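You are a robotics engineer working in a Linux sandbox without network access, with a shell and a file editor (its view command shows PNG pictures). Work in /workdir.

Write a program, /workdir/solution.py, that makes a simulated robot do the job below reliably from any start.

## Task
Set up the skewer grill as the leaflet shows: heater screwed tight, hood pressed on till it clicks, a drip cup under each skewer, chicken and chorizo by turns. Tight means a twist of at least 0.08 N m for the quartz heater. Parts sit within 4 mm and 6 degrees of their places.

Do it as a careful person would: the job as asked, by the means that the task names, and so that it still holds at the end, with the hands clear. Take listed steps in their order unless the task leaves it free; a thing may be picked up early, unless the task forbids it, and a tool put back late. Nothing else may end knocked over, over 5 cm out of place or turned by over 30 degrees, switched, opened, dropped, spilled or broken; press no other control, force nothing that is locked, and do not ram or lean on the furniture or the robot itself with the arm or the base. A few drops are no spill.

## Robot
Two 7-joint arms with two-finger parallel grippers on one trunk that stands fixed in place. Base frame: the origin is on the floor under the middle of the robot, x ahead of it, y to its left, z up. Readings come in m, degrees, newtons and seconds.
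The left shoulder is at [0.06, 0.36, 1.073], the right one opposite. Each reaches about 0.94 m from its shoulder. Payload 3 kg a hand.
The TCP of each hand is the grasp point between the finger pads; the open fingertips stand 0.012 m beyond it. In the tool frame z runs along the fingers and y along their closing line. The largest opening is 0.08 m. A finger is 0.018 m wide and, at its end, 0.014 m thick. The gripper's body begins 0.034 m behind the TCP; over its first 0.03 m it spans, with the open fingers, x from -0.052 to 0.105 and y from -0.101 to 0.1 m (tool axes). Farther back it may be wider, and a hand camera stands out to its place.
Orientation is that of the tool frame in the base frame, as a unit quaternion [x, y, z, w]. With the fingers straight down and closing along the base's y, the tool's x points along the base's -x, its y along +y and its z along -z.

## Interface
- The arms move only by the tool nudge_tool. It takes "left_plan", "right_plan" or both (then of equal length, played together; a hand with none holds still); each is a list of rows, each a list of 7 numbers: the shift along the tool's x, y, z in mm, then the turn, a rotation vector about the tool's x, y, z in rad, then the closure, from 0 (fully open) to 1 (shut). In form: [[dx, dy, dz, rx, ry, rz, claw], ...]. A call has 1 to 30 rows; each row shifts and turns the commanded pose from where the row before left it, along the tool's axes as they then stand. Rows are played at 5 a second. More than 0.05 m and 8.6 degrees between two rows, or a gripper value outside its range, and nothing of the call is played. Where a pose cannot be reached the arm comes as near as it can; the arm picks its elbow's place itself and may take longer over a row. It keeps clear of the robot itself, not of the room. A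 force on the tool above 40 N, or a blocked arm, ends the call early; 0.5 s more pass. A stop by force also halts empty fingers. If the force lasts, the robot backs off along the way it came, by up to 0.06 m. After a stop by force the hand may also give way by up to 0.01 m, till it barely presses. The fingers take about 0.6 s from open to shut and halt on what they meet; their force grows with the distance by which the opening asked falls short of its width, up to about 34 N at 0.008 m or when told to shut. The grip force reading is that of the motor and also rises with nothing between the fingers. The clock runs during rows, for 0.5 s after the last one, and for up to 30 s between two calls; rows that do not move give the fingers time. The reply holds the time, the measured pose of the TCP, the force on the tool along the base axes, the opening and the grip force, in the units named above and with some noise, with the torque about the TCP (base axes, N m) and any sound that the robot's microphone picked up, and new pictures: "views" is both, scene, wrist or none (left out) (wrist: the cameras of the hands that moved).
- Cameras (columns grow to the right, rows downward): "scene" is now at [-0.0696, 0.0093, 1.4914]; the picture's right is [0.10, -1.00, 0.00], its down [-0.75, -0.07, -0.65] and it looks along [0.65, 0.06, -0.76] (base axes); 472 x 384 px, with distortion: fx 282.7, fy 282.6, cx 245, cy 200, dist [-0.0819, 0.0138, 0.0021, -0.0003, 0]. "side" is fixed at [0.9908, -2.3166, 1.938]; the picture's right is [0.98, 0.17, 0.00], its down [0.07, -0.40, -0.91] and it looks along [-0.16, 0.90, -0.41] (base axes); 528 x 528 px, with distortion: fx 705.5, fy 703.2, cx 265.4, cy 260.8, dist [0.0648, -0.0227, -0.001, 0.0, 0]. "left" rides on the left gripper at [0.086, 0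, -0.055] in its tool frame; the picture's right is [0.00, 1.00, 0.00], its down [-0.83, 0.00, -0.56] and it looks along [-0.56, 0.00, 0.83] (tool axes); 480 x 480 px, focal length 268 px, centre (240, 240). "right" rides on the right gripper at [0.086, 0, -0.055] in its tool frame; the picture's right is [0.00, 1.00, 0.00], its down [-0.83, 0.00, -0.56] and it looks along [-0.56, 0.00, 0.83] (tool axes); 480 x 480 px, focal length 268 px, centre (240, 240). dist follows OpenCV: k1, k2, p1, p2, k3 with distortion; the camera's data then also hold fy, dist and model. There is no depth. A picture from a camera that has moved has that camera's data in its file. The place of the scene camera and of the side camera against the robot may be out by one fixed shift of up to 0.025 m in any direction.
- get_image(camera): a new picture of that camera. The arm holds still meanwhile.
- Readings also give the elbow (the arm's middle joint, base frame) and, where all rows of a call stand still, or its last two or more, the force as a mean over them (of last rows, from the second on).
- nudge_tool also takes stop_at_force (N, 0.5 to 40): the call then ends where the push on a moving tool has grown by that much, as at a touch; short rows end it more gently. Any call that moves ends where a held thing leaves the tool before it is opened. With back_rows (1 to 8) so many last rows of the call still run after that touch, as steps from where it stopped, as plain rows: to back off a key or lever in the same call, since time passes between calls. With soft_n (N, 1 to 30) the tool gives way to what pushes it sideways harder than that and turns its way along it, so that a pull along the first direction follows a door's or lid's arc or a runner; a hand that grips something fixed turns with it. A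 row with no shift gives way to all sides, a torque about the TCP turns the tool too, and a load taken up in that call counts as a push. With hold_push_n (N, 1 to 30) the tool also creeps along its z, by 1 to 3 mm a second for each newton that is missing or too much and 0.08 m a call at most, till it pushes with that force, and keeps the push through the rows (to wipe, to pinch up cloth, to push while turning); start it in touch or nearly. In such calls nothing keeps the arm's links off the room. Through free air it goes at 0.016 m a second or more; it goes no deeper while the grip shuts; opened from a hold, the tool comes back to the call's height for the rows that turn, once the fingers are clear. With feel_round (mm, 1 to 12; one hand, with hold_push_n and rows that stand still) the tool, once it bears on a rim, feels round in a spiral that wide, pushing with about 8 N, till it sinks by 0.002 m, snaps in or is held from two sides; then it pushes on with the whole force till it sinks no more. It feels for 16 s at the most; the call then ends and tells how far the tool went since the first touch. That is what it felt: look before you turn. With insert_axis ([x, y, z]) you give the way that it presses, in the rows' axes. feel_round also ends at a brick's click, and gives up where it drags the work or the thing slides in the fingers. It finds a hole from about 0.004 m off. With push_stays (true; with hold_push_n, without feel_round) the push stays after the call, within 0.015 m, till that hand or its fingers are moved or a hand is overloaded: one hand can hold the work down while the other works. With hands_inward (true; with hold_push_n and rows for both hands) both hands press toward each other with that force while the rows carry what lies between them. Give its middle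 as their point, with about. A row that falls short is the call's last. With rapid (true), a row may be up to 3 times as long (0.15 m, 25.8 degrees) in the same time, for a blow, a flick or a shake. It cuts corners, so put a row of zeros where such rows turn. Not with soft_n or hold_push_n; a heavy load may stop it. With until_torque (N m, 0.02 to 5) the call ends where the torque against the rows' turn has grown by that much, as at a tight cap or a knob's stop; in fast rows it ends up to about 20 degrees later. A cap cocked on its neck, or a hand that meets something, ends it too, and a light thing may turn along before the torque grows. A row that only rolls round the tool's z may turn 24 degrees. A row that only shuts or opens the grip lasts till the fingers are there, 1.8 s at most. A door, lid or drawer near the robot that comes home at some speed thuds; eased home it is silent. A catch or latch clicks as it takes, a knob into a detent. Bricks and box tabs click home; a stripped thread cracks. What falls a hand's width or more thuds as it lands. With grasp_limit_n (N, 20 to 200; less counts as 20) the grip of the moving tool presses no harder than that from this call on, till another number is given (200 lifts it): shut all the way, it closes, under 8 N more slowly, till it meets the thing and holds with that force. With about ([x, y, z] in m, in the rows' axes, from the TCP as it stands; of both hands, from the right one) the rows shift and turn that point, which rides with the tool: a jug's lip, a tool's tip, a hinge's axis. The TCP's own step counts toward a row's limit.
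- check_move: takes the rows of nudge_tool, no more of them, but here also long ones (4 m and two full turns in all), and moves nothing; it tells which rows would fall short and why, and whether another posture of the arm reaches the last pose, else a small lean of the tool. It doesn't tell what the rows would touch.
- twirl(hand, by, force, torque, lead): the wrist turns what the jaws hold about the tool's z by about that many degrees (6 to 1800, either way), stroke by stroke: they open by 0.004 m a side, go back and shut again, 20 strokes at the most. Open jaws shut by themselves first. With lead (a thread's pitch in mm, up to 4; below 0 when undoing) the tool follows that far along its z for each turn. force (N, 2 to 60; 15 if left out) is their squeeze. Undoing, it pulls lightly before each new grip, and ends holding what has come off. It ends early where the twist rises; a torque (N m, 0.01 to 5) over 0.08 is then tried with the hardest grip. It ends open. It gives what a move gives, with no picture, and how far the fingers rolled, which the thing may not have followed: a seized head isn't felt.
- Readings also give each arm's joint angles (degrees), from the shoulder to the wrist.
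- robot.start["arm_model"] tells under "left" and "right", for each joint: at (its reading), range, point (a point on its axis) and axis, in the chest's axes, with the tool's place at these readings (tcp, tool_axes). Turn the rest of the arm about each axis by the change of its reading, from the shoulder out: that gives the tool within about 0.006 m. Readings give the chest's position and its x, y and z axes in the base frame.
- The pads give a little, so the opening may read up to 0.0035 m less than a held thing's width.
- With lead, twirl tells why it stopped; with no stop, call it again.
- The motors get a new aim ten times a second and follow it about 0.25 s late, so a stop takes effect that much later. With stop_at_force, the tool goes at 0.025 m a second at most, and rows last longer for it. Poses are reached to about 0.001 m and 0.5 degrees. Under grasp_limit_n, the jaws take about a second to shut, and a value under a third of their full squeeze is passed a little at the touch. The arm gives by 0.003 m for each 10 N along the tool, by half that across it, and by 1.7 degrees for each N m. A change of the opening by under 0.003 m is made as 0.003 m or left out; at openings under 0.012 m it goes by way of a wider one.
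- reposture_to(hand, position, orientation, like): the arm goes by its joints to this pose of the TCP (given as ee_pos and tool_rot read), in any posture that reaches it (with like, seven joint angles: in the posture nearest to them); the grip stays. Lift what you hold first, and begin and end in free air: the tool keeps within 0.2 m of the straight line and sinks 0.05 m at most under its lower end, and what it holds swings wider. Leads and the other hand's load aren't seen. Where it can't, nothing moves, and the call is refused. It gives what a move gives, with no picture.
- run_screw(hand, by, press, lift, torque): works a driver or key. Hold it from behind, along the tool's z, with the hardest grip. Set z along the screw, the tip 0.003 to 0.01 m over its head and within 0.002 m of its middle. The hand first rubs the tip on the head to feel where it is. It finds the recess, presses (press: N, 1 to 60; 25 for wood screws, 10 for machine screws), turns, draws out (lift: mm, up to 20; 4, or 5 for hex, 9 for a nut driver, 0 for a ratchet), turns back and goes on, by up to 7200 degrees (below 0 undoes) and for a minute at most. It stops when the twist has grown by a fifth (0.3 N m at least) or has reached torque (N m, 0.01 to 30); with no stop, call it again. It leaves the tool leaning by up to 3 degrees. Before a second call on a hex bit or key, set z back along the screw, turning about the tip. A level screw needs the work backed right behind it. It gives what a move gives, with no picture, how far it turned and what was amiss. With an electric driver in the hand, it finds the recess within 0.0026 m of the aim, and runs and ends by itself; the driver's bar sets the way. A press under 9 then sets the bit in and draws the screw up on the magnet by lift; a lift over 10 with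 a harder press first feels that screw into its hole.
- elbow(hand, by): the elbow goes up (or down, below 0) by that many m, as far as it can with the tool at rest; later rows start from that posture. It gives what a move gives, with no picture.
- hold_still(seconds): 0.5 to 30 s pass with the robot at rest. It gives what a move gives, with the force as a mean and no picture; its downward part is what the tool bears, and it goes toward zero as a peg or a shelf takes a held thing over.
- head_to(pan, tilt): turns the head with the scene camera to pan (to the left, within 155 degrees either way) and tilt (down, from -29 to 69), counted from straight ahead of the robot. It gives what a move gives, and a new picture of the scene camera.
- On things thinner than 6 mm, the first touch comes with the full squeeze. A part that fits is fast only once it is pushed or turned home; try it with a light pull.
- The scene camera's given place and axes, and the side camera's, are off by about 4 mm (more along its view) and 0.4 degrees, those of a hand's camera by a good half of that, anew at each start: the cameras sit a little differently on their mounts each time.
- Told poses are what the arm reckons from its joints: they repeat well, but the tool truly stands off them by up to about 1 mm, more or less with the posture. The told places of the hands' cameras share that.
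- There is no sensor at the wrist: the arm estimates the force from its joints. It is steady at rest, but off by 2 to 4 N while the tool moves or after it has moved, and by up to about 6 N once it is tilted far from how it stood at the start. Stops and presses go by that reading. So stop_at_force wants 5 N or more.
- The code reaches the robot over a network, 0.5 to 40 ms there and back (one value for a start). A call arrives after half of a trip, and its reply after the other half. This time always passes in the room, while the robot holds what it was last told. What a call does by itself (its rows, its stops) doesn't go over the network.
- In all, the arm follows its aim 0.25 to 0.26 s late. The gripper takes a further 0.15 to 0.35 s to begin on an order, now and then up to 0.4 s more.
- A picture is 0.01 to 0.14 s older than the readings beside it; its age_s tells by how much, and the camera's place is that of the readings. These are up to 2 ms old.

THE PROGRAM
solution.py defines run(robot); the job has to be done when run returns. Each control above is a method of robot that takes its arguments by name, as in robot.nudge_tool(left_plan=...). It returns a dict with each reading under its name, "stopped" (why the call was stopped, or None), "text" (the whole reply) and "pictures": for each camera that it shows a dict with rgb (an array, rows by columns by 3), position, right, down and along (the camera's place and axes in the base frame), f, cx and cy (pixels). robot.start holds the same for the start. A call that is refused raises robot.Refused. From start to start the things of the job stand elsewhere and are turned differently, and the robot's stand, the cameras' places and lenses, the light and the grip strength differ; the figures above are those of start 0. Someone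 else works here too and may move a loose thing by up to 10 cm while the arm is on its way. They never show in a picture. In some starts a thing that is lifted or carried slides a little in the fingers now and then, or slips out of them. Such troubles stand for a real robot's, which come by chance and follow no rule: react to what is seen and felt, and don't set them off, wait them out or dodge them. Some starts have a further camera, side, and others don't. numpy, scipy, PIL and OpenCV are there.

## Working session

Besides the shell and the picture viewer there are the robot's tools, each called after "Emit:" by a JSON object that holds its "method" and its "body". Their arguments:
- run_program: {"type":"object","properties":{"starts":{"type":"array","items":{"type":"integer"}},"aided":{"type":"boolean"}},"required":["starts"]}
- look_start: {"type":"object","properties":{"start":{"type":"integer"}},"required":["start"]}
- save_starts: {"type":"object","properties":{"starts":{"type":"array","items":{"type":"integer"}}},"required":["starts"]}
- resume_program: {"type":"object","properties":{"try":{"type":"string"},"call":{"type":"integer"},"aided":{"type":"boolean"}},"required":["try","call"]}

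Start 0 reads:
time_s: 0.0
left_ee_pos: [0.6251, 0.2335, 1.0262]
left_tool_rot: [0.0, 1.0, 0.0, 0.0]
left_wrist_force: [0.0, 0.0, 0.0]
left_torque: [0.0, 0.0, 0.0]
left_gripper_width: 0.0799
left_grasp_force: 0.0
left_joint angles: [7.6, 7.8, 5.2, 115.5, -0.8, 56.7, 13.2]
left_elbow: [0.182, 0.336, 1.375]
right_ee_pos: [0.3798, -0.632, 1.0262]
right_tool_rot: [0.0, 1.0, 0.0, 0.0]
right_wrist_force: [0.0, 0.0, 0.0]
right_torque: [0.0, 0.0, 0.0]
right_gripper_width: 0.0799
right_grasp_force: 0.0
right_joint angles: [-40.8, -18.9, 0.4, 146.0, 0.2, 52.9, -40.5]
right_elbow: [0.0419, -0.344, 1.3989]
chest position: [0.0001, -0.0, 1.0729]
chest axes: [[1.0, -0.0004, 0.0], [0.0004, 1.0, 0.0], [0.0, 0.0, 1.0]]
head pan, tilt: [5.6, 49.2]
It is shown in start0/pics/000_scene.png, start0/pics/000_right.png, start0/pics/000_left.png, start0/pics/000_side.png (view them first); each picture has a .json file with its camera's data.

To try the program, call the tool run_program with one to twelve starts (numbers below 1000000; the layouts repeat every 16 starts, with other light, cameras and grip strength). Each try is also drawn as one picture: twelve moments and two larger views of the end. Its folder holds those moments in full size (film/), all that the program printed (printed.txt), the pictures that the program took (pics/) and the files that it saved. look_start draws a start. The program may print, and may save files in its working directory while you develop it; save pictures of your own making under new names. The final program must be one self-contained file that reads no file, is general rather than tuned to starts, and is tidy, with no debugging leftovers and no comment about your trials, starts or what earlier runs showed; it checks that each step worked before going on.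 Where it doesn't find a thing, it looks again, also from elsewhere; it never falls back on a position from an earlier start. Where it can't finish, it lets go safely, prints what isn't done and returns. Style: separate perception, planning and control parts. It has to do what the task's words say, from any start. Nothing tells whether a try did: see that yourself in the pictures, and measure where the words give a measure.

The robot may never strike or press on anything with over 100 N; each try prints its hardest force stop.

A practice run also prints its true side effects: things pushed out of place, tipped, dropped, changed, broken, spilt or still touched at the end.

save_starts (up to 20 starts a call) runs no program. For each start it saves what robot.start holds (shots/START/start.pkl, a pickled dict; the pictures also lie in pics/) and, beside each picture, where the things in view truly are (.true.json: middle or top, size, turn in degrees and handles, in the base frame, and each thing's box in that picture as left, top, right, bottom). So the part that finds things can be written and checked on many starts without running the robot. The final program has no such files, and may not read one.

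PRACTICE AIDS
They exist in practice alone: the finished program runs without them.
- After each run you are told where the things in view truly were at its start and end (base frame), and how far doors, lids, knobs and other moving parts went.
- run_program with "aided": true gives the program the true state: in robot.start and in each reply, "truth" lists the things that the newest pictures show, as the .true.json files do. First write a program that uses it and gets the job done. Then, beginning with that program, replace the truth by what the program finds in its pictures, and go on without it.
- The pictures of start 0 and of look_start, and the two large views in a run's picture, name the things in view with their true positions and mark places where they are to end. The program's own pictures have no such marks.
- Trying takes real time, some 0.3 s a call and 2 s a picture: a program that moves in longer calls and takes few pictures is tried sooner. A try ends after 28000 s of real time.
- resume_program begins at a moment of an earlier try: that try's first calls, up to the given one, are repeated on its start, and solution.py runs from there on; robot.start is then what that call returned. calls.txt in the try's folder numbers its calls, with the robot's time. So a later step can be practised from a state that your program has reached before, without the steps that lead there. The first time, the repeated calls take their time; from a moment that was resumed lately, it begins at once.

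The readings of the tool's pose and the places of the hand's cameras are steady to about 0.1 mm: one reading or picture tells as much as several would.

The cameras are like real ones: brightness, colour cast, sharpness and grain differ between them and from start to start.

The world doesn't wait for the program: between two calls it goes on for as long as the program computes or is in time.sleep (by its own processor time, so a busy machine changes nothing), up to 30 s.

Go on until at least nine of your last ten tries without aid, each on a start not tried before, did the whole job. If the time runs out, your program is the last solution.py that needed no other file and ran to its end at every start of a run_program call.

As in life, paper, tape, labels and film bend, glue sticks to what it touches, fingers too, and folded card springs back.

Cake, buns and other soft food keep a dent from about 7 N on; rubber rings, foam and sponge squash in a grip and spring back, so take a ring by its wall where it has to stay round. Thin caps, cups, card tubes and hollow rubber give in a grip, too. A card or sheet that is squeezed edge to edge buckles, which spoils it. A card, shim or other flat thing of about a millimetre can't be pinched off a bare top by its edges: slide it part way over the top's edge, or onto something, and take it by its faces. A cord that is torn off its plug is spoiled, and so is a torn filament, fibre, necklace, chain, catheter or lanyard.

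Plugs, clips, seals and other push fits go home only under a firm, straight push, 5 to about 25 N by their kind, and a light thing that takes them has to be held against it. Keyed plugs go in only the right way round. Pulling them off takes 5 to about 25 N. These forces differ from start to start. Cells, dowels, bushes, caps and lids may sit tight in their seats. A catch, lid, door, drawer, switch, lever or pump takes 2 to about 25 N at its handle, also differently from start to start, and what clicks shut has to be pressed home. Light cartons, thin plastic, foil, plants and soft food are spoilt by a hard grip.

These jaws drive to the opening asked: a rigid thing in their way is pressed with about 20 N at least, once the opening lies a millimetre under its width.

```bash
cd /workdir; ls -laR . | head -50; cat start0/pics/*.json; nproc; free -g; python3 -c "import cv2,scipy,numpy;print(cv2.__version__,scipy.__version__,numpy.__version__)"
```

```text
.:
total 16
drwxr-xr-x  4 agent agent 4096 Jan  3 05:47 .
drwxr-xr-x 22 root  root  4096 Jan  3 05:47 ..
drwxr-xr-x  2 agent agent 4096 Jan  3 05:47 pics
drwxr-xr-x  3 agent agent 4096 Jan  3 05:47 start0

./pics:
total 8
drwxr-xr-x 2 agent agent 4096 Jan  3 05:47 .
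drwxr-xr-x 4 agent agent 4096 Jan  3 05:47 ..

./start0:
total 12
drwxr-xr-x 3 agent agent 4096 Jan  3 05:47 .
drwxr-xr-x 4 agent agent 4096 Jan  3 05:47 ..
drwxr-xr-x 2 agent agent 4096 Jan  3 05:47 pics

./start0/pics:
total 1360
drwxr-xr-x 2 agent agent   4096 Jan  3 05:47 .
drwxr-xr-x 3 agent agent   4096 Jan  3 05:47 ..
-rw-r--r-- 1 agent agent    196 Jan  1  1970 000_left.json
-rw-r--r-- 1 agent agent 335544 Jan  1  1970 000_left.png
-rw-r--r-- 1 agent agent    196 Jan  1  1970 000_right.json
-rw-r--r-- 1 agent agent 318208 Jan  1  1970 000_right.png
-rw-r--r-- 1 agent agent    278 Jan  1  1970 000_scene.json
-rw-r--r-- 1 agent agent 285190 Jan  1  1970 000_scene.png
-rw-r--r-- 1 agent agent    269 Jan  1  1970 000_side.json
-rw-r--r-- 1 agent agent 424432 Jan  1  1970 000_side.png
{"position": [0.5389, 0.2335, 1.0812], "right": [-0.0007, 1.0, -0.0004], "down": [0.8267, 0.0008, 0.5625], "along": [0.5625, 0.0001, -0.8267], "f": 268.3, "cx": 240.0, "cy": 240.0, "age_s": 0.033}{"position": [0.2935, -0.6312, 1.081], "right": [-0.0009, 1.0, -0.0001], "down": [0.8267, 0.0008, 0.5627], "along": [0.5627, 0.0005, -0.8267], "f": 268.3, "cx": 240.0, "cy": 240.0, "age_s": 0.041}{"position": [-0.0696, 0.0093, 1.4914], "right": [0.0972, -0.9953, 0.0], "down": [-0.7531, -0.0736, -0.6538], "along": [0.6507, 0.0636, -0.7566], "f": 282.7, "cx": 245.0, "cy": 200.0, "fy": 282.6, "dist": [-0.0819, 0.0138, 0.0021, -0.0003, 0], "model": "radial", "age_s": 0.046}{"position": [0.9908, -2.3166, 1.938], "right": [0.985, 0.1723, 0.0], "down": [0.0706, -0.4038, -0.9121], "along": [-0.1572, 0.8985, -0.41], "f": 705.5, "cx": 265.4, "cy": 260.8, "fy": 703.2, "dist": [0.0648, -0.0227, -0.001, 0.0, 0], "model": "radial", "age_s": 0.048}2
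               total        used        free      shared  buff/cache   available
Mem:               3           0           3           0           0           3
Swap:              0           0           0
4.12.0 1.16.1 2.3.5
```

View /workdir/start0/pics/000_scene.png

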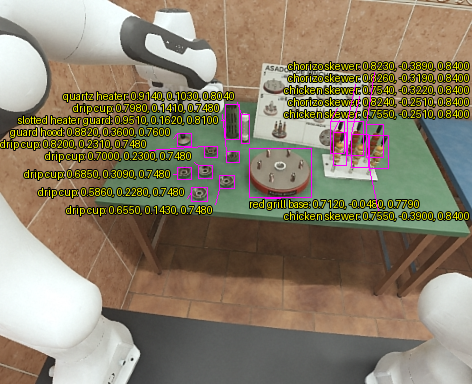

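View /workdir/start0/pics/000_right.png

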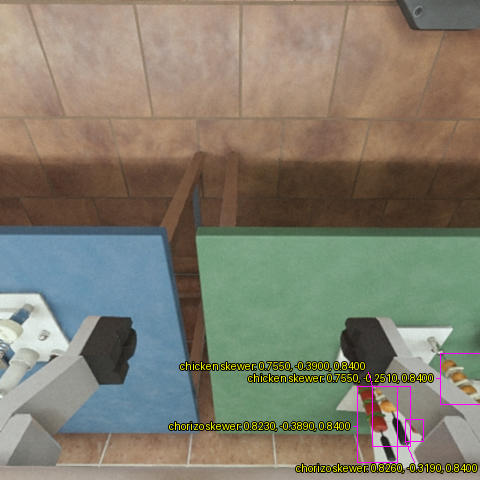

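View /workdir/start0/pics/000_left.png

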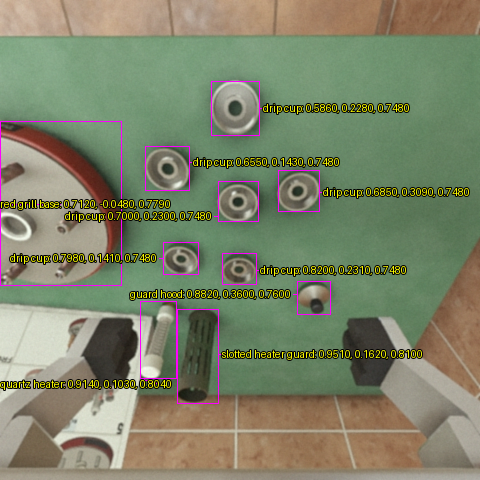

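View /workdir/start0/pics/000_side.png

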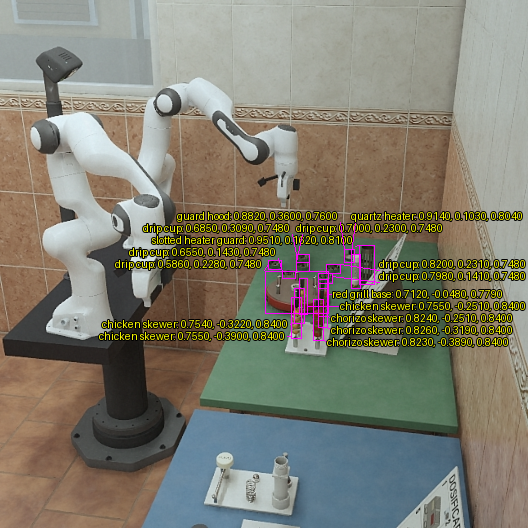

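Emit:
{"method": "save_starts", "body": {"starts": [0,1,2,3,4,5,6,7,8,9,10,11,12,13,14,15]}}

```text
shots/0: start.pkl, pics/000_scene.true.json, pics/000_right.true.json, pics/000_left.true.json, pics/000_side.true.json
shots/1: start.pkl, pics/000_scene.true.json, pics/000_right.true.json, pics/000_left.true.json, pics/000_side.true.json
shots/2: start.pkl, pics/000_scene.true.json, pics/000_right.true.json, pics/000_left.true.json, pics/000_side.true.json
shots/3: start.pkl, pics/000_scene.true.json, pics/000_right.true.json, pics/000_left.true.json, pics/000_side.true.json
shots/4: start.pkl, pics/000_scene.true.json, pics/000_right.true.json, pics/000_left.true.json, pics/000_side.true.json
shots/5: start.pkl, pics/000_scene.true.json, pics/000_right.true.json, pics/000_left.true.json, pics/000_side.true.json
shots/6: start.pkl, pics/000_scene.true.json, pics/000_right.true.json, pics/000_left.true.json, pics/000_side.true.json
shots/7: start.pkl, pics/000_scene.true.json, pics/000_right.true.json, pics/000_left.true.json, pics/000_side.true.json
shots/8: start.pkl, pics/000_scene.true.json, pics/000_right.true.json, pics/000_left.true.json, pics/000_side.true.json
shots/9: start.pkl, pics/000_scene.true.json, pics/000_right.true.json, pics/000_left.true.json
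shots/10: start.pkl, pics/000_scene.true.json, pics/000_right.true.json, pics/000_left.true.json, pics/000_side.true.json
shots/11: start.pkl, pics/000_scene.true.json, pics/000_right.true.json, pics/000_left.true.json
shots/12: start.pkl, pics/000_scene.true.json, pics/000_right.true.json, pics/000_left.true.json, pics/000_side.true.json
shots/13: start.pkl, pics/000_scene.true.json, pics/000_right.true.json, pics/000_left.true.json, pics/000_side.true.json
shots/14: start.pkl, pics/000_scene.true.json, pics/000_right.true.json, pics/000_left.true.json, pics/000_side.true.json
shots/15: start.pkl, pics/000_scene.true.json, pics/000_right.true.json, pics/000_left.true.json, pics/000_side.true.json
```

```bash
cd /workdir; ls shots/0 shots/0/pics; cat shots/0/pics/000_scene.true.json; echo; python3 -c "
import pickle
s=pickle.load(open('shots/0/start.pkl','rb'))
for k,v in s.items():
    if k=='pictures':
        for c,p in v.items(): print(c,{a:(b if a!='rgb' else b.shape) for a,b in p.items()})
    else: print(k,':',v)
"
```

```text
shots/0:
pics
start.pkl

shots/0/pics:
000_left.json
000_left.png
000_left.true.json
000_right.json
000_right.png
000_right.true.json
000_scene.json
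000_scene.png
000_scene.true.json
000_side.json
000_side.png
000_side.true.json
{"time_s": 0.0, "things": [{"name": "red grill base", "centre": [0.712, -0.048, 0.779], "size": [0.228, 0.228, 0.078], "yaw": -83.0, "tilt": 0, "foot_top_z": [0.74, 0.818], "box": [249, 148, 311, 197]}, {"name": "slotted heater guard", "centre": [0.951, 0.162, 0.81], "size": [0.056, 0.056, 0.14], "yaw": -89.0, "tilt": 0, "foot_top_z": [0.74, 0.88], "box": [225, 104, 239, 139]}, {"name": "drip cup", "centre": [0.655, 0.143, 0.748], "size": [0.053, 0.05, 0.016], "yaw": -70.0, "tilt": 0, "foot_top_z": [0.74, 0.756], "box": [219, 175, 234, 188]}, {"name": "chicken skewer", "centre": [0.755, -0.251, 0.84], "size": [0.028, 0.027, 0.172], "yaw": 148.0, "tilt": 1, "foot_top_z": [0.754, 0.926], "box": [333, 132, 346, 165]}, {"name": "drip cup", "centre": [0.7, 0.23, 0.748], "size": [0.053, 0.05, 0.016], "yaw": -76.0, "tilt": 0, "foot_top_z": [0.74, 0.756], "box": [198, 165, 212, 178]}, {"name": "chorizo skewer", "centre": [0.824, -0.251, 0.84], "size": [0.028, 0.027, 0.172], "yaw": -59.0, "tilt": 1, "foot_top_z": [0.754, 0.926], "box": [330, 121, 344, 153]}, {"name": "drip cup", "centre": [0.586, 0.228, 0.748], "size": [0.053, 0.05, 0.016], "yaw": -112.0, "tilt": 0, "foot_top_z": [0.74, 0.756], "box": [191, 187, 207, 201]}, {"name": "chicken skewer", "centre": [0.754, -0.322, 0.84], "size": [0.028, 0.027, 0.172], "yaw": 27.0, "tilt": 1, "foot_top_z": [0.754, 0.926], "box": [351, 134, 368, 167]}, {"name": "drip cup", "centre": [0.798, 0.141, 0.748], "size": [0.053, 0.05, 0.016], "yaw": -105.0, "tilt": 0, "foot_top_z": [0.74, 0.756], "box": [226, 151, 239, 162]}, {"name": "chorizo skewer", "centre": [0.826, -0.319, 0.84], "size": [0.028, 0.027, 0.172], "yaw": -163.0, "tilt": 1, "foot_top_z": [0.754, 0.926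], "box": [347, 121, 363, 155]}, {"name": "drip cup", "centre": [0.82, 0.231, 0.748], "size": [0.053, 0.05, 0.016], "yaw": -89.0, "tilt": 0, "foot_top_z": [0.74, 0.756], "box": [204, 146, 217, 157]}, {"name": "chicken skewer", "centre": [0.755, -0.39, 0.84], "size": [0.028, 0.027, 0.172], "yaw": -23.0, "tilt": 1, "foot_top_z": [0.754, 0.926], "box": [369, 135, 388, 168]}, {"name": "drip cup", "centre": [0.685, 0.309, 0.748], "size": [0.053, 0.05, 0.016], "yaw": -84.0, "tilt": 0, "foot_top_z": [0.74, 0.756], "box": [177, 167, 191, 179]}, {"name": "chorizo skewer", "centre": [0.823, -0.389, 0.84], "size": [0.028, 0.027, 0.172], "yaw": -103.0, "tilt": 1, "foot_top_z": [0.754, 0.926], "box": [366, 124, 383, 157]}, {"name": "quartz heater", "centre": [0.914, 0.103, 0.804], "size": [0.028, 0.028, 0.128], "yaw": -94.0, "tilt": 0, "foot_top_z": [0.74, 0.868], "box": [241, 114, 249, 143]}, {"name": "guard hood", "centre": [0.882, 0.36, 0.76], "size": [0.054, 0.054, 0.04], "yaw": -51.0, "tilt": 0, "foot_top_z": [0.74, 0.78], "box": [177, 133, 191, 146]}]}
stopped : None
text : time_s: 0.0
left_ee_pos: [0.6251, 0.2335, 1.0262]
left_tool_rot: [0.0, 1.0, 0.0, 0.0]
left_wrist_force: [0.0, 0.0, 0.0]
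left_torque: [0.0, 0.0, 0.0]
left_gripper_width: 0.0799
left_grasp_force: 0.0
left_joint angles: [7.6, 7.8, 5.2, 115.5, -0.8, 56.7, 13.2]
left_elbow: [0.182, 0.336, 1.375]
right_ee_pos: [0.3798, -0.632, 1.0262]
right_tool_rot: [0.0, 1.0, 0.0, 0.0]
right_wrist_force: [0.0, 0.0, 0.0]
right_torque: [0.0, 0.0, 0.0]
right_gripper_width: 0.0799
right_grasp_force: 0.0
right_joint angles: [-40.8, -18.9, 0.4, 146.0, 0.2, 52.9, -40.5]
right_elbow: [0.0419, -0.344, 1.3989]
chest position: [0.0001, -0.0, 1.0729]
chest axes: [[1.0, -0.0004, 0.0], [0.0004, 1.0, 0.0], [0.0, 0.0, 1.0]]
head pan, tilt: [5.6, 49.2]
time_s : 0.0
left_ee_pos : [0.6251, 0.2335, 1.0262]
left_tool_rot : [0.0, 1.0, 0.0, 0.0]
left_wrist_force : [0.0, 0.0, 0.0]
left_torque : [0.0, 0.0, 0.0]
left_gripper_width : 0.0799
left_grasp_force : 0.0
left_joint angles : [7.6, 7.8, 5.2, 115.5, -0.8, 56.7, 13.2]
left_elbow : [0.182, 0.336, 1.375]
right_ee_pos : [0.3798, -0.632, 1.0262]
right_tool_rot : [0.0, 1.0, 0.0, 0.0]
right_wrist_force : [0.0, 0.0, 0.0]
right_torque : [0.0, 0.0, 0.0]
right_gripper_width : 0.0799
right_grasp_force : 0.0
right_joint angles : [-40.8, -18.9, 0.4, 146.0, 0.2, 52.9, -40.5]
right_elbow : [0.0419, -0.344, 1.3989]
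chest position : [0.0001, -0.0, 1.0729]
chest axes : [[1.0, -0.0004, 0.0], [0.0004, 1.0, 0.0], [0.0, 0.0, 1.0]]
head pan, tilt : [5.6, 49.2]
scene {'position': array([-0.0696,  0.0093,  1.4914]), 'right': array([ 0.0972, -0.9953,  0.    ]), 'down': array([-0.7531, -0.0736, -0.6538]), 'along': array([ 0.6507,  0.0636, -0.7566]), 'f': 282.7, 'cx': 245.0, 'cy': 200.0, 'fy': 282.6, 'dist': array([-0.0819,  0.0138,  0.0021, -0.0003,  0.    ]), 'model': 'radial', 'age_s': 0.046, 'rgb': (384, 472, 3)}
right {'position': array([ 0.2935, -0.6312,  1.081 ]), 'right': array([-9.e-04,  1.e+00, -1.e-04]), 'down': array([8.267e-01, 8.000e-04, 5.627e-01]), 'along': array([ 5.627e-01,  5.000e-04, -8.267e-01]), 'f': 268.3, 'cx': 240.0, 'cy': 240.0, 'age_s': 0.041, 'rgb': (480, 480, 3)}
left {'position': array([0.5389, 0.2335, 1.0812]), 'right': array([-7.e-04,  1.e+00, -4.e-04]), 'down': array([8.267e-01, 8.000e-04, 5.625e-01]), 'along': array([ 5.625e-01,  1.000e-04, -8.267e-01]), 'f': 268.3, 'cx': 240.0, 'cy': 240.0, 'age_s': 0.033, 'rgb': (480, 480, 3)}
side {'position': array([ 0.9908, -2.3166,  1.938 ]), 'right': array([0.985 , 0.1723, 0.    ]), 'down': array([ 0.0706, -0.4038, -0.9121]), 'along': array([-0.1572,  0.8985, -0.41  ]), 'f': 705.5, 'cx': 265.4, 'cy': 260.8, 'fy': 703.2, 'dist': array([ 0.0648, -0.0227, -0.001 ,  0.    ,  0.    ]), 'model': 'radial', 'age_s': 0.048, 'rgb': (528, 528, 3)}
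arm_model : {'left': {'at': [7.58, 7.81, 5.18, 115.5, -0.83, 56.71, 13.15], 'range': [[-164.0, 164.0], [-99.0, 99.0], [-164.0, 164.0], [6.0, 174.0], [-164.0, 164.0], [-33.0, 179.0], [-209.0, 119.0]], 'point': [[0.06, 0.36, 0.0], [0.06, 0.36, 0.0], [0.1026, 0.3543, 0.3131], [0.1823, 0.3362, 0.3019], [0.5392, 0.2538, 0.1602], [0.5392, 0.2538, 0.1602], [0.6249, 0.2338, 0.0532]], 'axis': [[0.0, 0.0, -1.0], [0.132, 0.9913, 0.0], [-0.1347, 0.0179, -0.9907], [0.2202, 0.9754, -0.0123], [-0.814, 0.1907, 0.5487], [0.2279, 0.9737, -0.0002], [-0.0001, 0.0003, 1.0]], 'slides': [False, False, False, False, False, False, False], 'tcp': [0.6249, 0.2337, -0.0468], 'tool_axes': [[-1.0, 0.0004, -0.0001], [0.0004, 1.0, -0.0003], [0.0001, -0.0003, -1.0]]}, 'right': {'at': [-40.81, -18.91, 0.44, 145.97, 0.2, 52.93, -40.49], 'range': [[-164.0, 164.0], [-99.0, 99.0], [-164.0, 164.0], [6.0, 174.0], [-164.0, 164.0], [-33.0, 179.0], [-209.0, 119.0]], 'point': [[0.06, -0.36, 0.0], [0.06, -0.36, 0.0], [-0.0175, -0.2931, 0.2989], [0.042, -0.3436, 0.3257], [0.313, -0.5747, 0.1601], [0.313, -0.5747, 0.1601], [0.3799, -0.6319, 0.0531]], 'axis': [[0.0, 0.0, 1.0], [0.6536, 0.7569, 0.0], [-0.2453, 0.2118, 0.946], [0.6481, 0.7616, -0.0025], [0.6068, -0.5183, -0.6026], [0.6497, 0.7602, 0.0003], [0.0003, 0.0001, -1.0]], 'slides': [False, False, False, False, False, False, False], 'tcp': [0.3799, -0.6319, -0.0469], 'tool_axes': [[-1.0, 0.0004, -0.0003], [0.0004, 1.0, 0.0001], [0.0003, 0.0001, -1.0]]}}
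```

```bash
cd /workdir; mkdir -p v; python3 -c "
import pickle,cv2,numpy as np
ims=[pickle.load(open(f'shots/{i}/start.pkl','rb'))['pictures']['scene']['rgb'] for i in range(16)]
print([i.shape for i in ims])
ims=[cv2.resize(i,(472,384)) for i in ims]
m=np.vstack([np.hstack(ims[r*4:r*4+4]) for r in range(4)])
cv2.imwrite('v/m.png',m[...,::-1])
"
```

```text
[(384, 472, 3), (384, 472, 3), (384, 472, 3), (384, 472, 3), (384, 472, 3), (384, 472, 3), (384, 472, 3), (384, 472, 3), (384, 472, 3), (384, 472, 3), (384, 472, 3), (384, 472, 3), (384, 472, 3), (384, 472, 3), (384, 472, 3), (384, 472, 3)]
```

View /workdir/v/m.png

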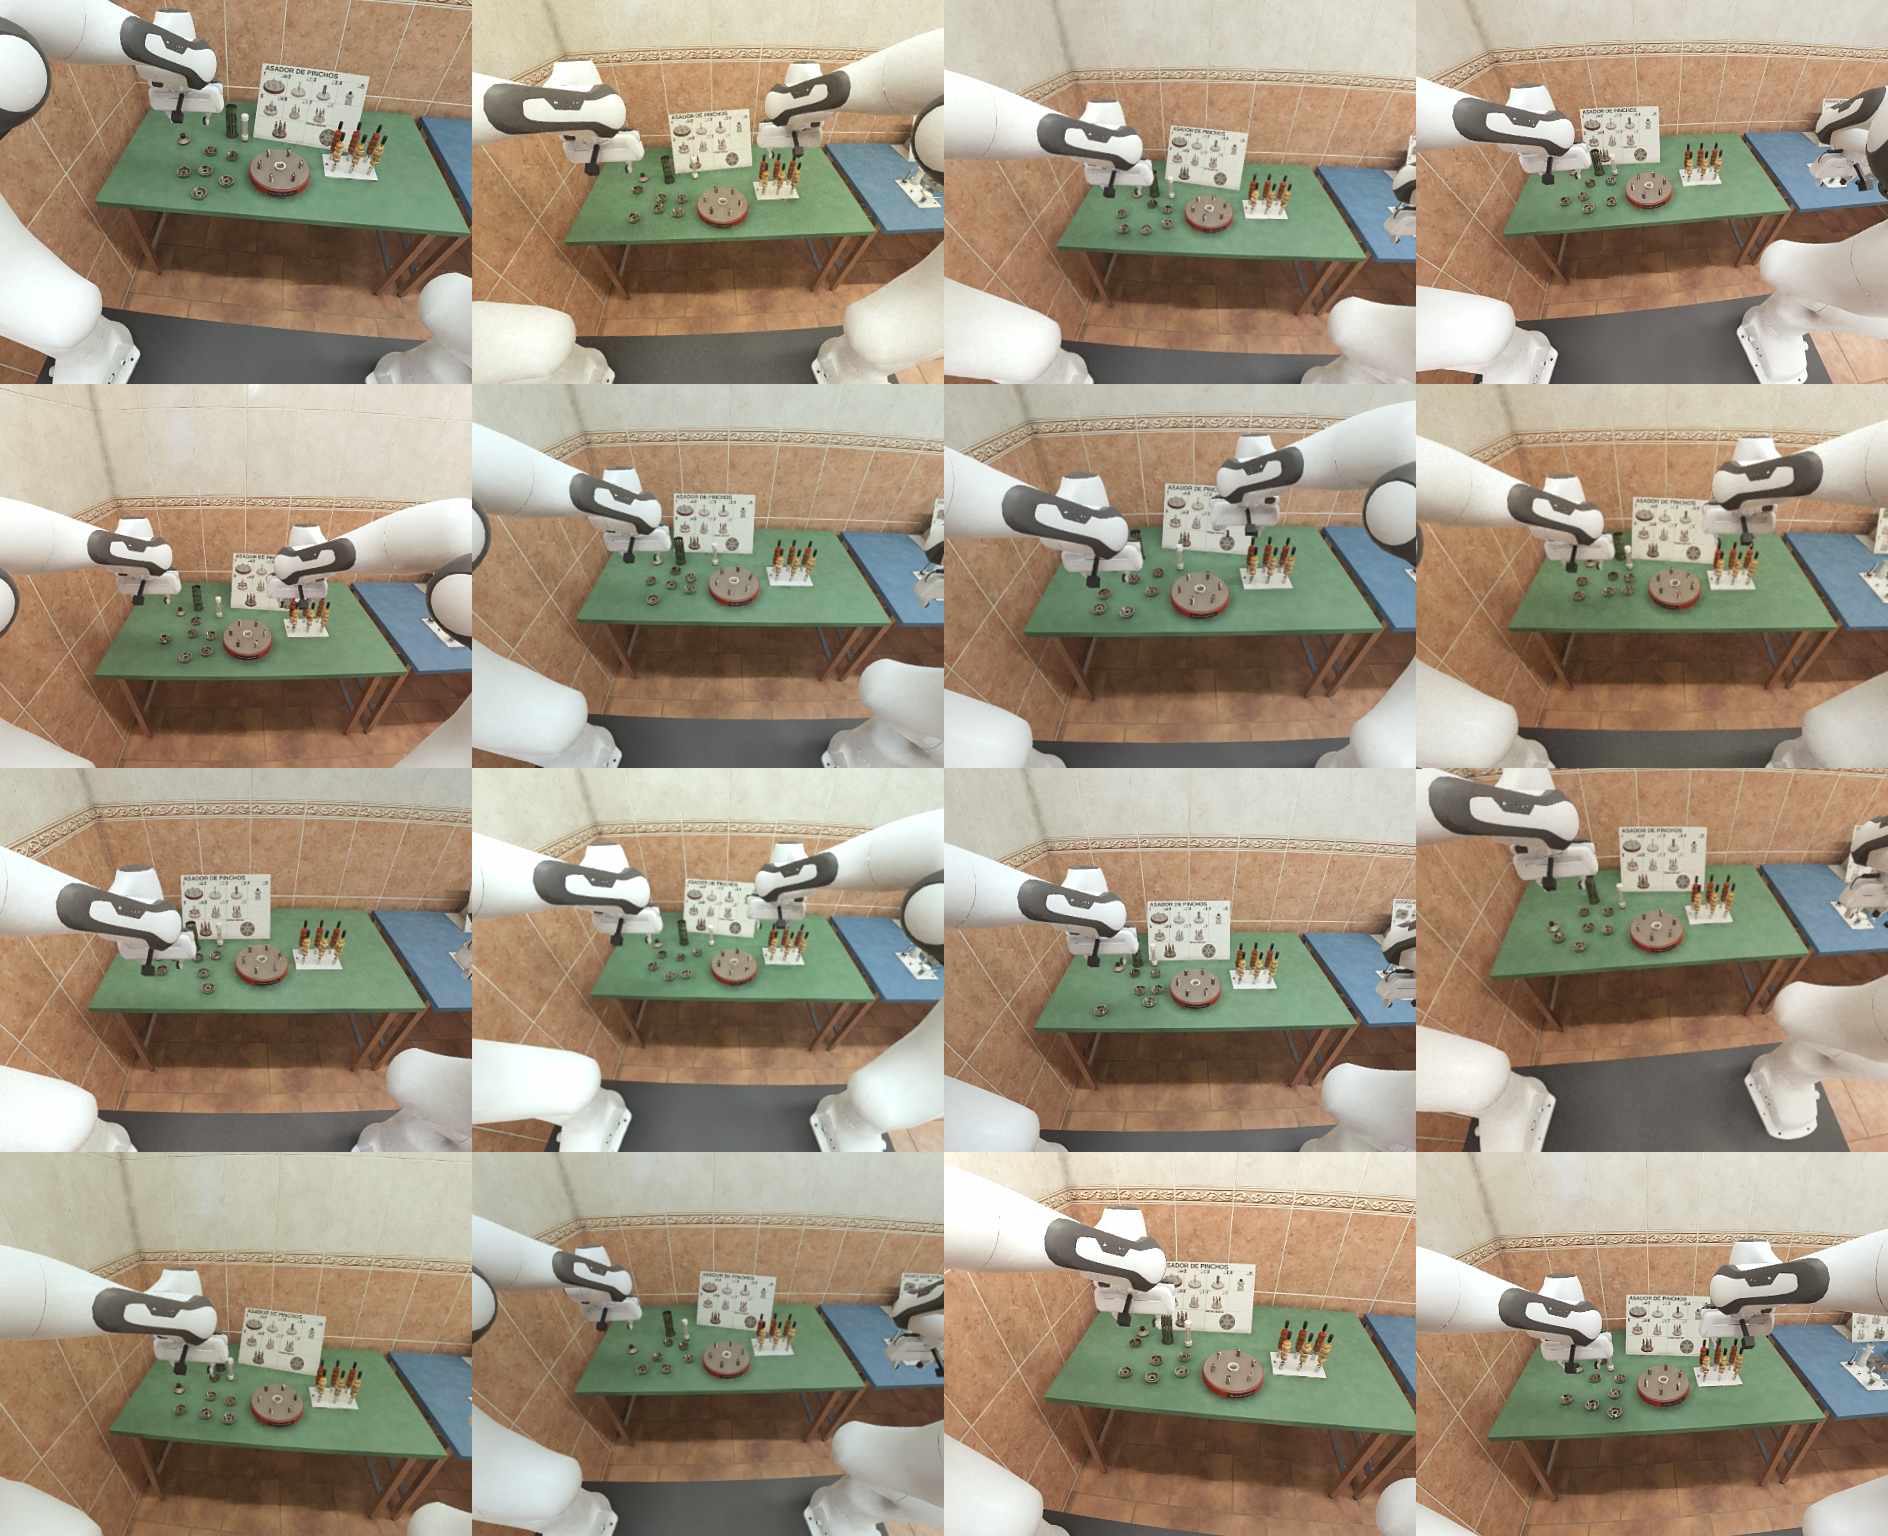

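```bash
cd /workdir; cat > tr.py <<'E'
import json,glob,pickle,numpy as np
def truth(i):
    d={}
    for f in glob.glob(f'shots/{i}/pics/*.true.json'):
        for t in json.load(open(f))['things']:
            d[(t['name'],tuple(t.get('centre',t.get('top',[0]))))]=t
    return sorted(d.values(),key=lambda t:t['name'])
if __name__=='__main__':
  for i in range(16):
    s=pickle.load(open(f'shots/{i}/start.pkl','rb'))
    print('==',i,s['left_ee_pos'],s['right_ee_pos'],s['left_tool_rot'],s['right_tool_rot'],s['chest position'],s['head pan, tilt'],s['pictures']['scene']['position'],s['pictures']['scene']['f'],s['pictures']['left']['f'])
    last=None
    for t in truth(i):
        if t['name']!=last: print('\n  ' if last else '  ',t['name'],t['size'],t['foot_top_z'],t['yaw'] if 'base' in t['name'] else '',end=' ')
        print(t['centre'][:2],end='')
        last=t['name']
    print()
E
python3 tr.py
```

```text
== 0 [0.6251, 0.2335, 1.0262] [0.3798, -0.632, 1.0262] [0.0, 1.0, 0.0, 0.0] [0.0, 1.0, 0.0, 0.0] [0.0001, -0.0, 1.0729] [5.6, 49.2] [-0.0696  0.0093  1.4914] 282.7 268.3
   chicken skewer [0.028, 0.027, 0.172] [0.754, 0.926]  [0.755, -0.251][0.754, -0.322][0.755, -0.39]
   chorizo skewer [0.028, 0.027, 0.172] [0.754, 0.926]  [0.824, -0.251][0.826, -0.319][0.823, -0.389]
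   drip cup [0.053, 0.05, 0.016] [0.74, 0.756]  [0.655, 0.143][0.7, 0.23][0.586, 0.228][0.798, 0.141][0.82, 0.231][0.685, 0.309]
   guard hood [0.054, 0.054, 0.04] [0.74, 0.78]  [0.882, 0.36]
   quartz heater [0.028, 0.028, 0.128] [0.74, 0.868]  [0.914, 0.103]
   red grill base [0.228, 0.228, 0.078] [0.74, 0.818] -83.0 [0.712, -0.048]
   slotted heater guard [0.056, 0.056, 0.14] [0.74, 0.88]  [0.951, 0.162]
== 1 [0.4887, 0.2712, 1.1094] [0.6042, -0.2631, 1.0673] [0.001, 1.0, 0.0, 0.0] [0.0, 1.0, 0.0, -0.001] [0.0001, -0.0001, 1.073] [-2.2, 42.7] [-0.0617 -0.0039  1.5025] 235.3 268.3
   chicken skewer [0.028, 0.027, 0.172] [0.754, 0.926]  [0.755, -0.251][0.754, -0.322][0.755, -0.39]
   chorizo skewer [0.028, 0.027, 0.172] [0.754, 0.926]  [0.824, -0.251][0.826, -0.319][0.823, -0.389]
   drip cup [0.053, 0.05, 0.016] [0.74, 0.756]  [0.654, 0.142][0.682, 0.229][0.632, 0.328][0.742, 0.128][0.752, 0.226][0.817, 0.352]
   guard hood [0.054, 0.054, 0.04] [0.74, 0.78]  [0.911, 0.341]
   quartz heater [0.028, 0.028, 0.128] [0.74, 0.868]  [0.907, 0.072]
   red grill base [0.228, 0.228, 0.078] [0.74, 0.818] -100.0 [0.672, -0.056]
   slotted heater guard [0.056, 0.056, 0.14] [0.74, 0.88]  [0.893, 0.204]
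== 2 [0.51, 0.2412, 1.0523] [0.3857, -0.6252, 1.0067] [0.0, 1.0, 0.0, 0.0] [0.0, 1.0, -0.001, 0.001] [0.0002, -0.0001, 1.0729] [3.2, 40.2] [-0.0592  0.0059  1.5071] 232.5 268.3
   chicken skewer [0.028, 0.027, 0.172] [0.754, 0.926]  [0.755, -0.25][0.754, -0.321][0.755, -0.39]
   chorizo skewer [0.028, 0.027, 0.172] [0.754, 0.926]  [0.824, -0.251][0.826, -0.319][0.823, -0.389]
   drip cup [0.053, 0.05, 0.016] [0.74, 0.756]  [0.664, 0.139][0.624, 0.225][0.623, 0.326][0.76, 0.15][0.797, 0.23][0.719, 0.361]
   guard hood [0.054, 0.054, 0.04] [0.74, 0.78]  [0.875, 0.325]
   quartz heater [0.028, 0.028, 0.128] [0.74, 0.868]  [0.861, 0.141]
   red grill base [0.228, 0.228, 0.078] [0.74, 0.818] -77.0 [0.734, -0.049]
   slotted heater guard [0.056, 0.056, 0.14] [0.74, 0.88]  [0.884, 0.232]
== 3 [0.5022, 0.2368, 1.0369] [0.3815, -0.6295, 1.0409] [0.001, 1.0, 0.0, 0.0] [0.0, 1.0, 0.0, -0.001] [0.0, -0.0001, 1.0729] [-6.6, 45.9] [-0.0657 -0.0113  1.497 ] 218.0 268.3
   chicken skewer [0.028, 0.027, 0.172] [0.754, 0.926]  [0.755, -0.251][0.754, -0.322][0.755, -0.39]
   chorizo skewer [0.028, 0.027, 0.172] [0.754, 0.926]  [0.824, -0.251][0.826, -0.319][0.823, -0.389]
   drip cup [0.053, 0.05, 0.016] [0.74, 0.756]  [0.652, 0.132][0.618, 0.234][0.676, 0.35][0.796, 0.142][0.701, 0.267][0.794, 0.246]
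   guard hood [0.054, 0.054, 0.04] [0.74, 0.78]  [0.902, 0.347]
   quartz heater [0.028, 0.028, 0.128] [0.74, 0.868]  [0.861, 0.123]
   red grill base [0.228, 0.228, 0.078] [0.74, 0.818] -81.0 [0.699, -0.047]
   slotted heater guard [0.056, 0.056, 0.14] [0.74, 0.88]  [0.884, 0.209]
== 4 [0.5798, 0.2997, 1.0659] [0.5891, -0.1883, 1.0423] [0.0, 1.0, 0.0, -0.001] [0.0, 1.0, 0.0, 0.0] [-0.0, 0.0001, 1.073] [-0.8, 31.8] [-0.052  -0.0016  1.523 ] 229.0 268.3
   chicken skewer [0.028, 0.027, 0.172] [0.754, 0.926]  [0.755, -0.251][0.754, -0.322][0.755, -0.39]
   chorizo skewer [0.028, 0.027, 0.172] [0.754, 0.926]  [0.824, -0.251][0.826, -0.319][0.823, -0.389]
   drip cup [0.053, 0.05, 0.016] [0.74, 0.756]  [0.639, 0.15][0.605, 0.234][0.711, 0.352][0.733, 0.14][0.749, 0.228][0.838, 0.226]
   guard hood [0.054, 0.054, 0.04] [0.74, 0.78]  [0.91, 0.321]
   quartz heater [0.028, 0.028, 0.128] [0.74, 0.868]  [0.877, 0.111]
   red grill base [0.228, 0.228, 0.078] [0.74, 0.818] -93.0 [0.701, -0.031]
   slotted heater guard [0.056, 0.056, 0.14] [0.74, 0.88]  [0.956, 0.233]
== 5 [0.5602, 0.2661, 1.0234] [0.3816, -0.6293, 1.0102] [0.0, 1.0, 0.0, 0.0] [0.001, 1.0, 0.001, 0.001] [-0.0, 0.0002, 1.073] [1.0, 43.5] [-0.0624  0.0017  1.5012] 235.6 268.3
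   chicken skewer [0.028, 0.027, 0.172] [0.754, 0.926]  [0.755, -0.251][0.754, -0.322][0.755, -0.39]
   chorizo skewer [0.028, 0.027, 0.172] [0.754, 0.926]  [0.824, -0.251][0.826, -0.319][0.823, -0.389]
   drip cup [0.053, 0.05, 0.016] [0.74, 0.756]  [0.688, 0.144][0.717, 0.229][0.623, 0.294][0.765, 0.144][0.816, 0.224][0.741, 0.33]
   guard hood [0.054, 0.054, 0.04] [0.74, 0.78]  [0.893, 0.332]
   quartz heater [0.028, 0.028, 0.128] [0.74, 0.868]  [0.878, 0.035]
   red grill base [0.228, 0.228, 0.078] [0.74, 0.818] -75.0 [0.704, -0.052]
   slotted heater guard [0.056, 0.056, 0.14] [0.74, 0.88]  [0.896, 0.209]
== 6 [0.4944, 0.2218, 1.0111] [0.6597, -0.1663, 1.0454] [0.001, 1.0, 0.0, 0.0] [0.0, 1.0, 0.0, 0.0] [-0.0002, 0.0001, 1.073] [-0.4, 42.3] [-6.1100e-02 -7.0000e-04  1.5033e+00] 269.5 268.3
   chicken skewer [0.028, 0.027, 0.172] [0.754, 0.926]  [0.755, -0.251][0.754, -0.322][0.755, -0.39]
   chorizo skewer [0.028, 0.027, 0.172] [0.754, 0.926]  [0.824, -0.251][0.826, -0.319][0.823, -0.389]
   drip cup [0.053, 0.05, 0.016] [0.74, 0.756]  [0.713, 0.149][0.604, 0.23][0.621, 0.338][0.829, 0.134][0.79, 0.232][0.702, 0.338]
   guard hood [0.054, 0.054, 0.04] [0.74, 0.78]  [0.877, 0.325]
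   quartz heater [0.028, 0.028, 0.128] [0.74, 0.868]  [0.861, 0.039]
   red grill base [0.228, 0.228, 0.078] [0.74, 0.818] -85.0 [0.679, -0.041]
   slotted heater guard [0.056, 0.056, 0.14] [0.74, 0.88]  [0.952, 0.231]
== 7 [0.5569, 0.2407, 1.0128] [0.5646, -0.219, 1.0965] [0.0, 1.0, 0.0, 0.0] [-0.001, 1.0, 0.001, 0.0] [0.0, 0.0001, 1.0731] [0.3, 42.4] [-6.1300e-02  5.0000e-04  1.5031e+00] 249.2 268.3
   chicken skewer [0.028, 0.027, 0.172] [0.754, 0.926]  [0.755, -0.251][0.754, -0.322][0.755, -0.39]
   chorizo skewer [0.028, 0.027, 0.172] [0.754, 0.926]  [0.824, -0.251][0.826, -0.319][0.823, -0.389]
   drip cup [0.053, 0.05, 0.016] [0.74, 0.756]  [0.716, 0.141][0.706, 0.225][0.684, 0.348][0.797, 0.143][0.813, 0.22][0.777, 0.357]
   guard hood [0.054, 0.054, 0.04] [0.74, 0.78]  [0.912, 0.347]
   quartz heater [0.028, 0.028, 0.128] [0.74, 0.868]  [0.877, 0.149]
   red grill base [0.228, 0.228, 0.078] [0.74, 0.818] -111.0 [0.717, -0.061]
   slotted heater guard [0.056, 0.056, 0.14] [0.74, 0.88]  [0.968, 0.203]
== 8 [0.4727, 0.2329, 1.0057] [0.3842, -0.6273, 1.0584] [0.0, 1.0, 0.0, 0.0] [0.001, 1.0, 0.0, 0.0] [-0.0001, 0.0001, 1.073] [0.1, 43.8] [-6.2800e-02  2.0000e-04  1.5005e+00] 255.5 268.3
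   chicken skewer [0.028, 0.027, 0.172] [0.754, 0.926]  [0.755, -0.251][0.754, -0.322][0.755, -0.39]
   chorizo skewer [0.028, 0.027, 0.172] [0.754, 0.926]  [0.824, -0.251][0.826, -0.319][0.823, -0.389]
   drip cup [0.053, 0.05, 0.016] [0.74, 0.756]  [0.613, 0.143][0.697, 0.171][0.714, 0.35][0.809, 0.13][0.794, 0.209][0.804, 0.306]
   guard hood [0.054, 0.054, 0.04] [0.74, 0.78]  [0.81, 0.386]
   quartz heater [0.028, 0.028, 0.128] [0.74, 0.868]  [0.892, 0.116]
   red grill base [0.228, 0.228, 0.078] [0.74, 0.818] -79.0 [0.737, -0.072]
   slotted heater guard [0.056, 0.056, 0.14] [0.74, 0.88]  [0.873, 0.234]
== 9 [0.4848, 0.2869, 1.0768] [0.6161, -0.1831, 1.0483] [-0.001, 1.0, 0.0, -0.003] [0.001, 1.0, 0.0, 0.0] [-0.0001, 0.0, 1.0729] [1.4, 44.5] [-0.0636  0.0025  1.4993] 214.3 268.3
   chicken skewer [0.028, 0.027, 0.172] [0.754, 0.926]  [0.755, -0.251][0.754, -0.322][0.755, -0.39]
   chorizo skewer [0.028, 0.027, 0.172] [0.754, 0.926]  [0.824, -0.251][0.826, -0.319][0.823, -0.389]
   drip cup [0.053, 0.05, 0.016] [0.74, 0.756]  [0.643, 0.167][0.629, 0.245][0.694, 0.341][0.803, 0.129][0.766, 0.215][0.785, 0.315]
   guard hood [0.054, 0.054, 0.04] [0.74, 0.78]  [0.873, 0.358]
   quartz heater [0.028, 0.028, 0.128] [0.74, 0.868]  [0.879, 0.058]
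   red grill base [0.228, 0.228, 0.078] [0.74, 0.818] -74.0 [0.691, -0.059]
   slotted heater guard [0.056, 0.056, 0.14] [0.74, 0.88]  [0.898, 0.212]
== 10 [0.5368, 0.2356, 1.0531] [0.3803, -0.6315, 1.0118] [0.0, 1.0, 0.0, 0.0] [-0.001, 1.0, 0.0, -0.001] [-0.0, 0.0001, 1.0731] [-0.9, 38.6] [-0.0576 -0.0017  1.51  ] 241.6 268.3
   chicken skewer [0.028, 0.027, 0.172] [0.754, 0.926]  [0.755, -0.25][0.754, -0.321][0.755, -0.39]
   chorizo skewer [0.028, 0.027, 0.172] [0.754, 0.926]  [0.824, -0.251][0.826, -0.319][0.823, -0.389]
   drip cup [0.053, 0.05, 0.016] [0.74, 0.756]  [0.646, 0.148][0.718, 0.199][0.599, 0.343][0.83, 0.139][0.72, 0.12][0.836, 0.239]
   guard hood [0.054, 0.054, 0.04] [0.74, 0.78]  [0.881, 0.329]
   quartz heater [0.028, 0.028, 0.128] [0.74, 0.868]  [0.908, 0.152]
   red grill base [0.228, 0.228, 0.078] [0.74, 0.818] -88.0 [0.717, -0.047]
   slotted heater guard [0.056, 0.056, 0.14] [0.74, 0.88]  [0.92, 0.238]
== 11 [0.5246, 0.1973, 1.1018] [0.382, -0.6293, 1.0698] [0.001, 1.0, 0.0, 0.0] [0.0, 1.0, 0.0, 0.0] [0.0001, -0.0001, 1.073] [-5.5, 51.8] [-0.0728 -0.0087  1.4871] 244.7 268.3
   chicken skewer [0.028, 0.027, 0.172] [0.754, 0.926]  [0.755, -0.251][0.754, -0.322][0.755, -0.39]
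   chorizo skewer [0.028, 0.027, 0.172] [0.754, 0.926]  [0.824, -0.251][0.826, -0.319][0.823, -0.389]
   drip cup [0.053, 0.05, 0.016] [0.74, 0.756]  [0.717, 0.141][0.63, 0.253][0.691, 0.346][0.842, 0.143][0.744, 0.226][0.851, 0.256]
   guard hood [0.054, 0.054, 0.04] [0.74, 0.78]  [0.762, 0.384]
   quartz heater [0.028, 0.028, 0.128] [0.74, 0.868]  [0.876, 0.078]
   red grill base [0.228, 0.228, 0.078] [0.74, 0.818] -80.0 [0.678, -0.068]
   slotted heater guard [0.056, 0.056, 0.14] [0.74, 0.88]  [0.945, 0.217]
== 12 [0.497, 0.1984, 1.0905] [0.3809, -0.6309, 1.006] [0.0, 1.0, -0.001, 0.0] [0.0, 1.0, 0.0, 0.0] [0.0, -0.0001, 1.0729] [5.4, 32.6] [-0.053   0.0104  1.5215] 244.1 268.3
   chicken skewer [0.028, 0.027, 0.172] [0.754, 0.926]  [0.755, -0.251][0.754, -0.322][0.755, -0.39]
   chorizo skewer [0.028, 0.027, 0.172] [0.754, 0.926]  [0.824, -0.251][0.826, -0.319][0.823, -0.389]
   drip cup [0.053, 0.05, 0.016] [0.74, 0.756]  [0.621, 0.127][0.641, 0.225][0.651, 0.341][0.724, 0.138][0.746, 0.228][0.878, 0.237]
   guard hood [0.054, 0.054, 0.04] [0.74, 0.78]  [0.778, 0.385]
   quartz heater [0.028, 0.028, 0.128] [0.74, 0.868]  [0.879, 0.157]
   red grill base [0.228, 0.228, 0.078] [0.74, 0.818] -80.0 [0.71, -0.066]
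   slotted heater guard [0.056, 0.056, 0.14] [0.74, 0.88]  [0.968, 0.222]
== 13 [0.597, 0.3386, 1.0277] [0.3807, -0.6314, 1.0223] [0.001, 1.0, 0.001, 0.001] [0.001, 1.0, -0.001, 0.0] [0.0, -0.0, 1.0731] [-1.9, 42.2] [-0.0612 -0.0034  1.5033] 219.0 268.3
   chicken skewer [0.028, 0.027, 0.172] [0.754, 0.926]  [0.755, -0.251][0.754, -0.322][0.755, -0.39]
   chorizo skewer [0.028, 0.027, 0.172] [0.754, 0.926]  [0.824, -0.251][0.826, -0.319][0.823, -0.389]
   drip cup [0.053, 0.05, 0.016] [0.74, 0.756]  [0.706, 0.104][0.64, 0.203][0.636, 0.315][0.799, 0.137][0.829, 0.221][0.72, 0.26]
   guard hood [0.054, 0.054, 0.04] [0.74, 0.78]  [0.778, 0.399]
   quartz heater [0.028, 0.028, 0.128] [0.74, 0.868]  [0.863, 0.126]
   red grill base [0.228, 0.228, 0.078] [0.74, 0.818] -81.0 [0.685, -0.077]
   slotted heater guard [0.056, 0.056, 0.14] [0.74, 0.88]  [0.917, 0.222]
== 14 [0.5448, 0.2149, 1.0726] [0.3828, -0.6284, 1.0543] [0.001, 1.0, 0.0, -0.001] [0.0, 1.0, 0.0, -0.001] [0.0002, 0.0001, 1.0731] [6.5, 40.2] [-0.0597  0.0118  1.5071] 280.2 268.3
   chicken skewer [0.028, 0.027, 0.172] [0.754, 0.926]  [0.755, -0.251][0.754, -0.322][0.755, -0.39]
   chorizo skewer [0.028, 0.027, 0.172] [0.754, 0.926]  [0.824, -0.251][0.826, -0.319][0.823, -0.389]
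   drip cup [0.053, 0.05, 0.016] [0.74, 0.756]  [0.692, 0.124][0.651, 0.227][0.666, 0.335][0.779, 0.126][0.746, 0.232][0.845, 0.343]
   guard hood [0.054, 0.054, 0.04] [0.74, 0.78]  [0.924, 0.331]
   quartz heater [0.028, 0.028, 0.128] [0.74, 0.868]  [0.858, 0.119]
   red grill base [0.228, 0.228, 0.078] [0.74, 0.818] -74.0 [0.697, -0.065]
   slotted heater guard [0.056, 0.056, 0.14] [0.74, 0.88]  [0.887, 0.212]
== 15 [0.5589, 0.199, 1.0244] [0.5248, -0.2477, 1.1054] [0.0, 1.0, 0.0, 0.0] [0.001, 1.0, 0.0, -0.001] [-0.0002, -0.0, 1.073] [-4.3, 36.0] [-0.0556 -0.0082  1.5149] 249.6 268.3
   chicken skewer [0.028, 0.027, 0.172] [0.754, 0.926]  [0.755, -0.251][0.754, -0.322][0.755, -0.39]
   chorizo skewer [0.028, 0.027, 0.172] [0.754, 0.926]  [0.824, -0.251][0.826, -0.319][0.823, -0.389]
   drip cup [0.053, 0.05, 0.016] [0.74, 0.756]  [0.705, 0.137][0.602, 0.13][0.646, 0.223][0.799, 0.122][0.809, 0.236][0.685, 0.335]
   guard hood [0.054, 0.054, 0.04] [0.74, 0.78]  [0.884, 0.328]
   quartz heater [0.028, 0.028, 0.128] [0.74, 0.868]  [0.87, 0.17]
   red grill base [0.228, 0.228, 0.078] [0.74, 0.818] -72.0 [0.731, -0.068]
   slotted heater guard [0.056, 0.056, 0.14] [0.74, 0.88]  [0.945, 0.22]
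```

Emit:
{"method": "look_start", "body": {"start": 1}}

```text
time_s: 0.0
left_ee_pos: [0.4887, 0.2712, 1.1094]
left_tool_rot: [0.001, 1.0, 0.0, 0.0]
left_wrist_force: [0.0, 0.0, 0.0]
left_torque: [0.0, 0.0, 0.0]
left_gripper_width: 0.08
left_grasp_force: 0.0
left_joint angles: [4.1, -20.9, 6.8, 134.8, 2.7, 66.0, 9.4]
left_elbow: [0.0239, 0.3529, 1.3971]
right_ee_pos: [0.6042, -0.2631, 1.0673]
right_tool_rot: [0.0, 1.0, 0.0, -0.001]
right_wrist_force: [0.0, 0.0, 0.0]
right_torque: [0.0, 0.0, 0.0]
right_gripper_width: 0.08
right_grasp_force: 0.2
right_joint angles: [5.7, 1.2, 4.5, 117.7, -0.1, 61.2, 10.2]
right_elbow: [0.1479, -0.3449, 1.387]
chest position: [0.0001, -0.0001, 1.073]
chest axes: [[1.0, -0.0004, 0.0], [0.0004, 1.0, 0.0], [0.0, 0.0, 1.0]]
head pan, tilt: [-2.2, 42.7]
pictures: runs/002_start1/pics/000_scene.png, runs/002_start1/pics/000_right.png, runs/002_start1/pics/000_left.png, runs/002_start1/pics/000_side.png
```

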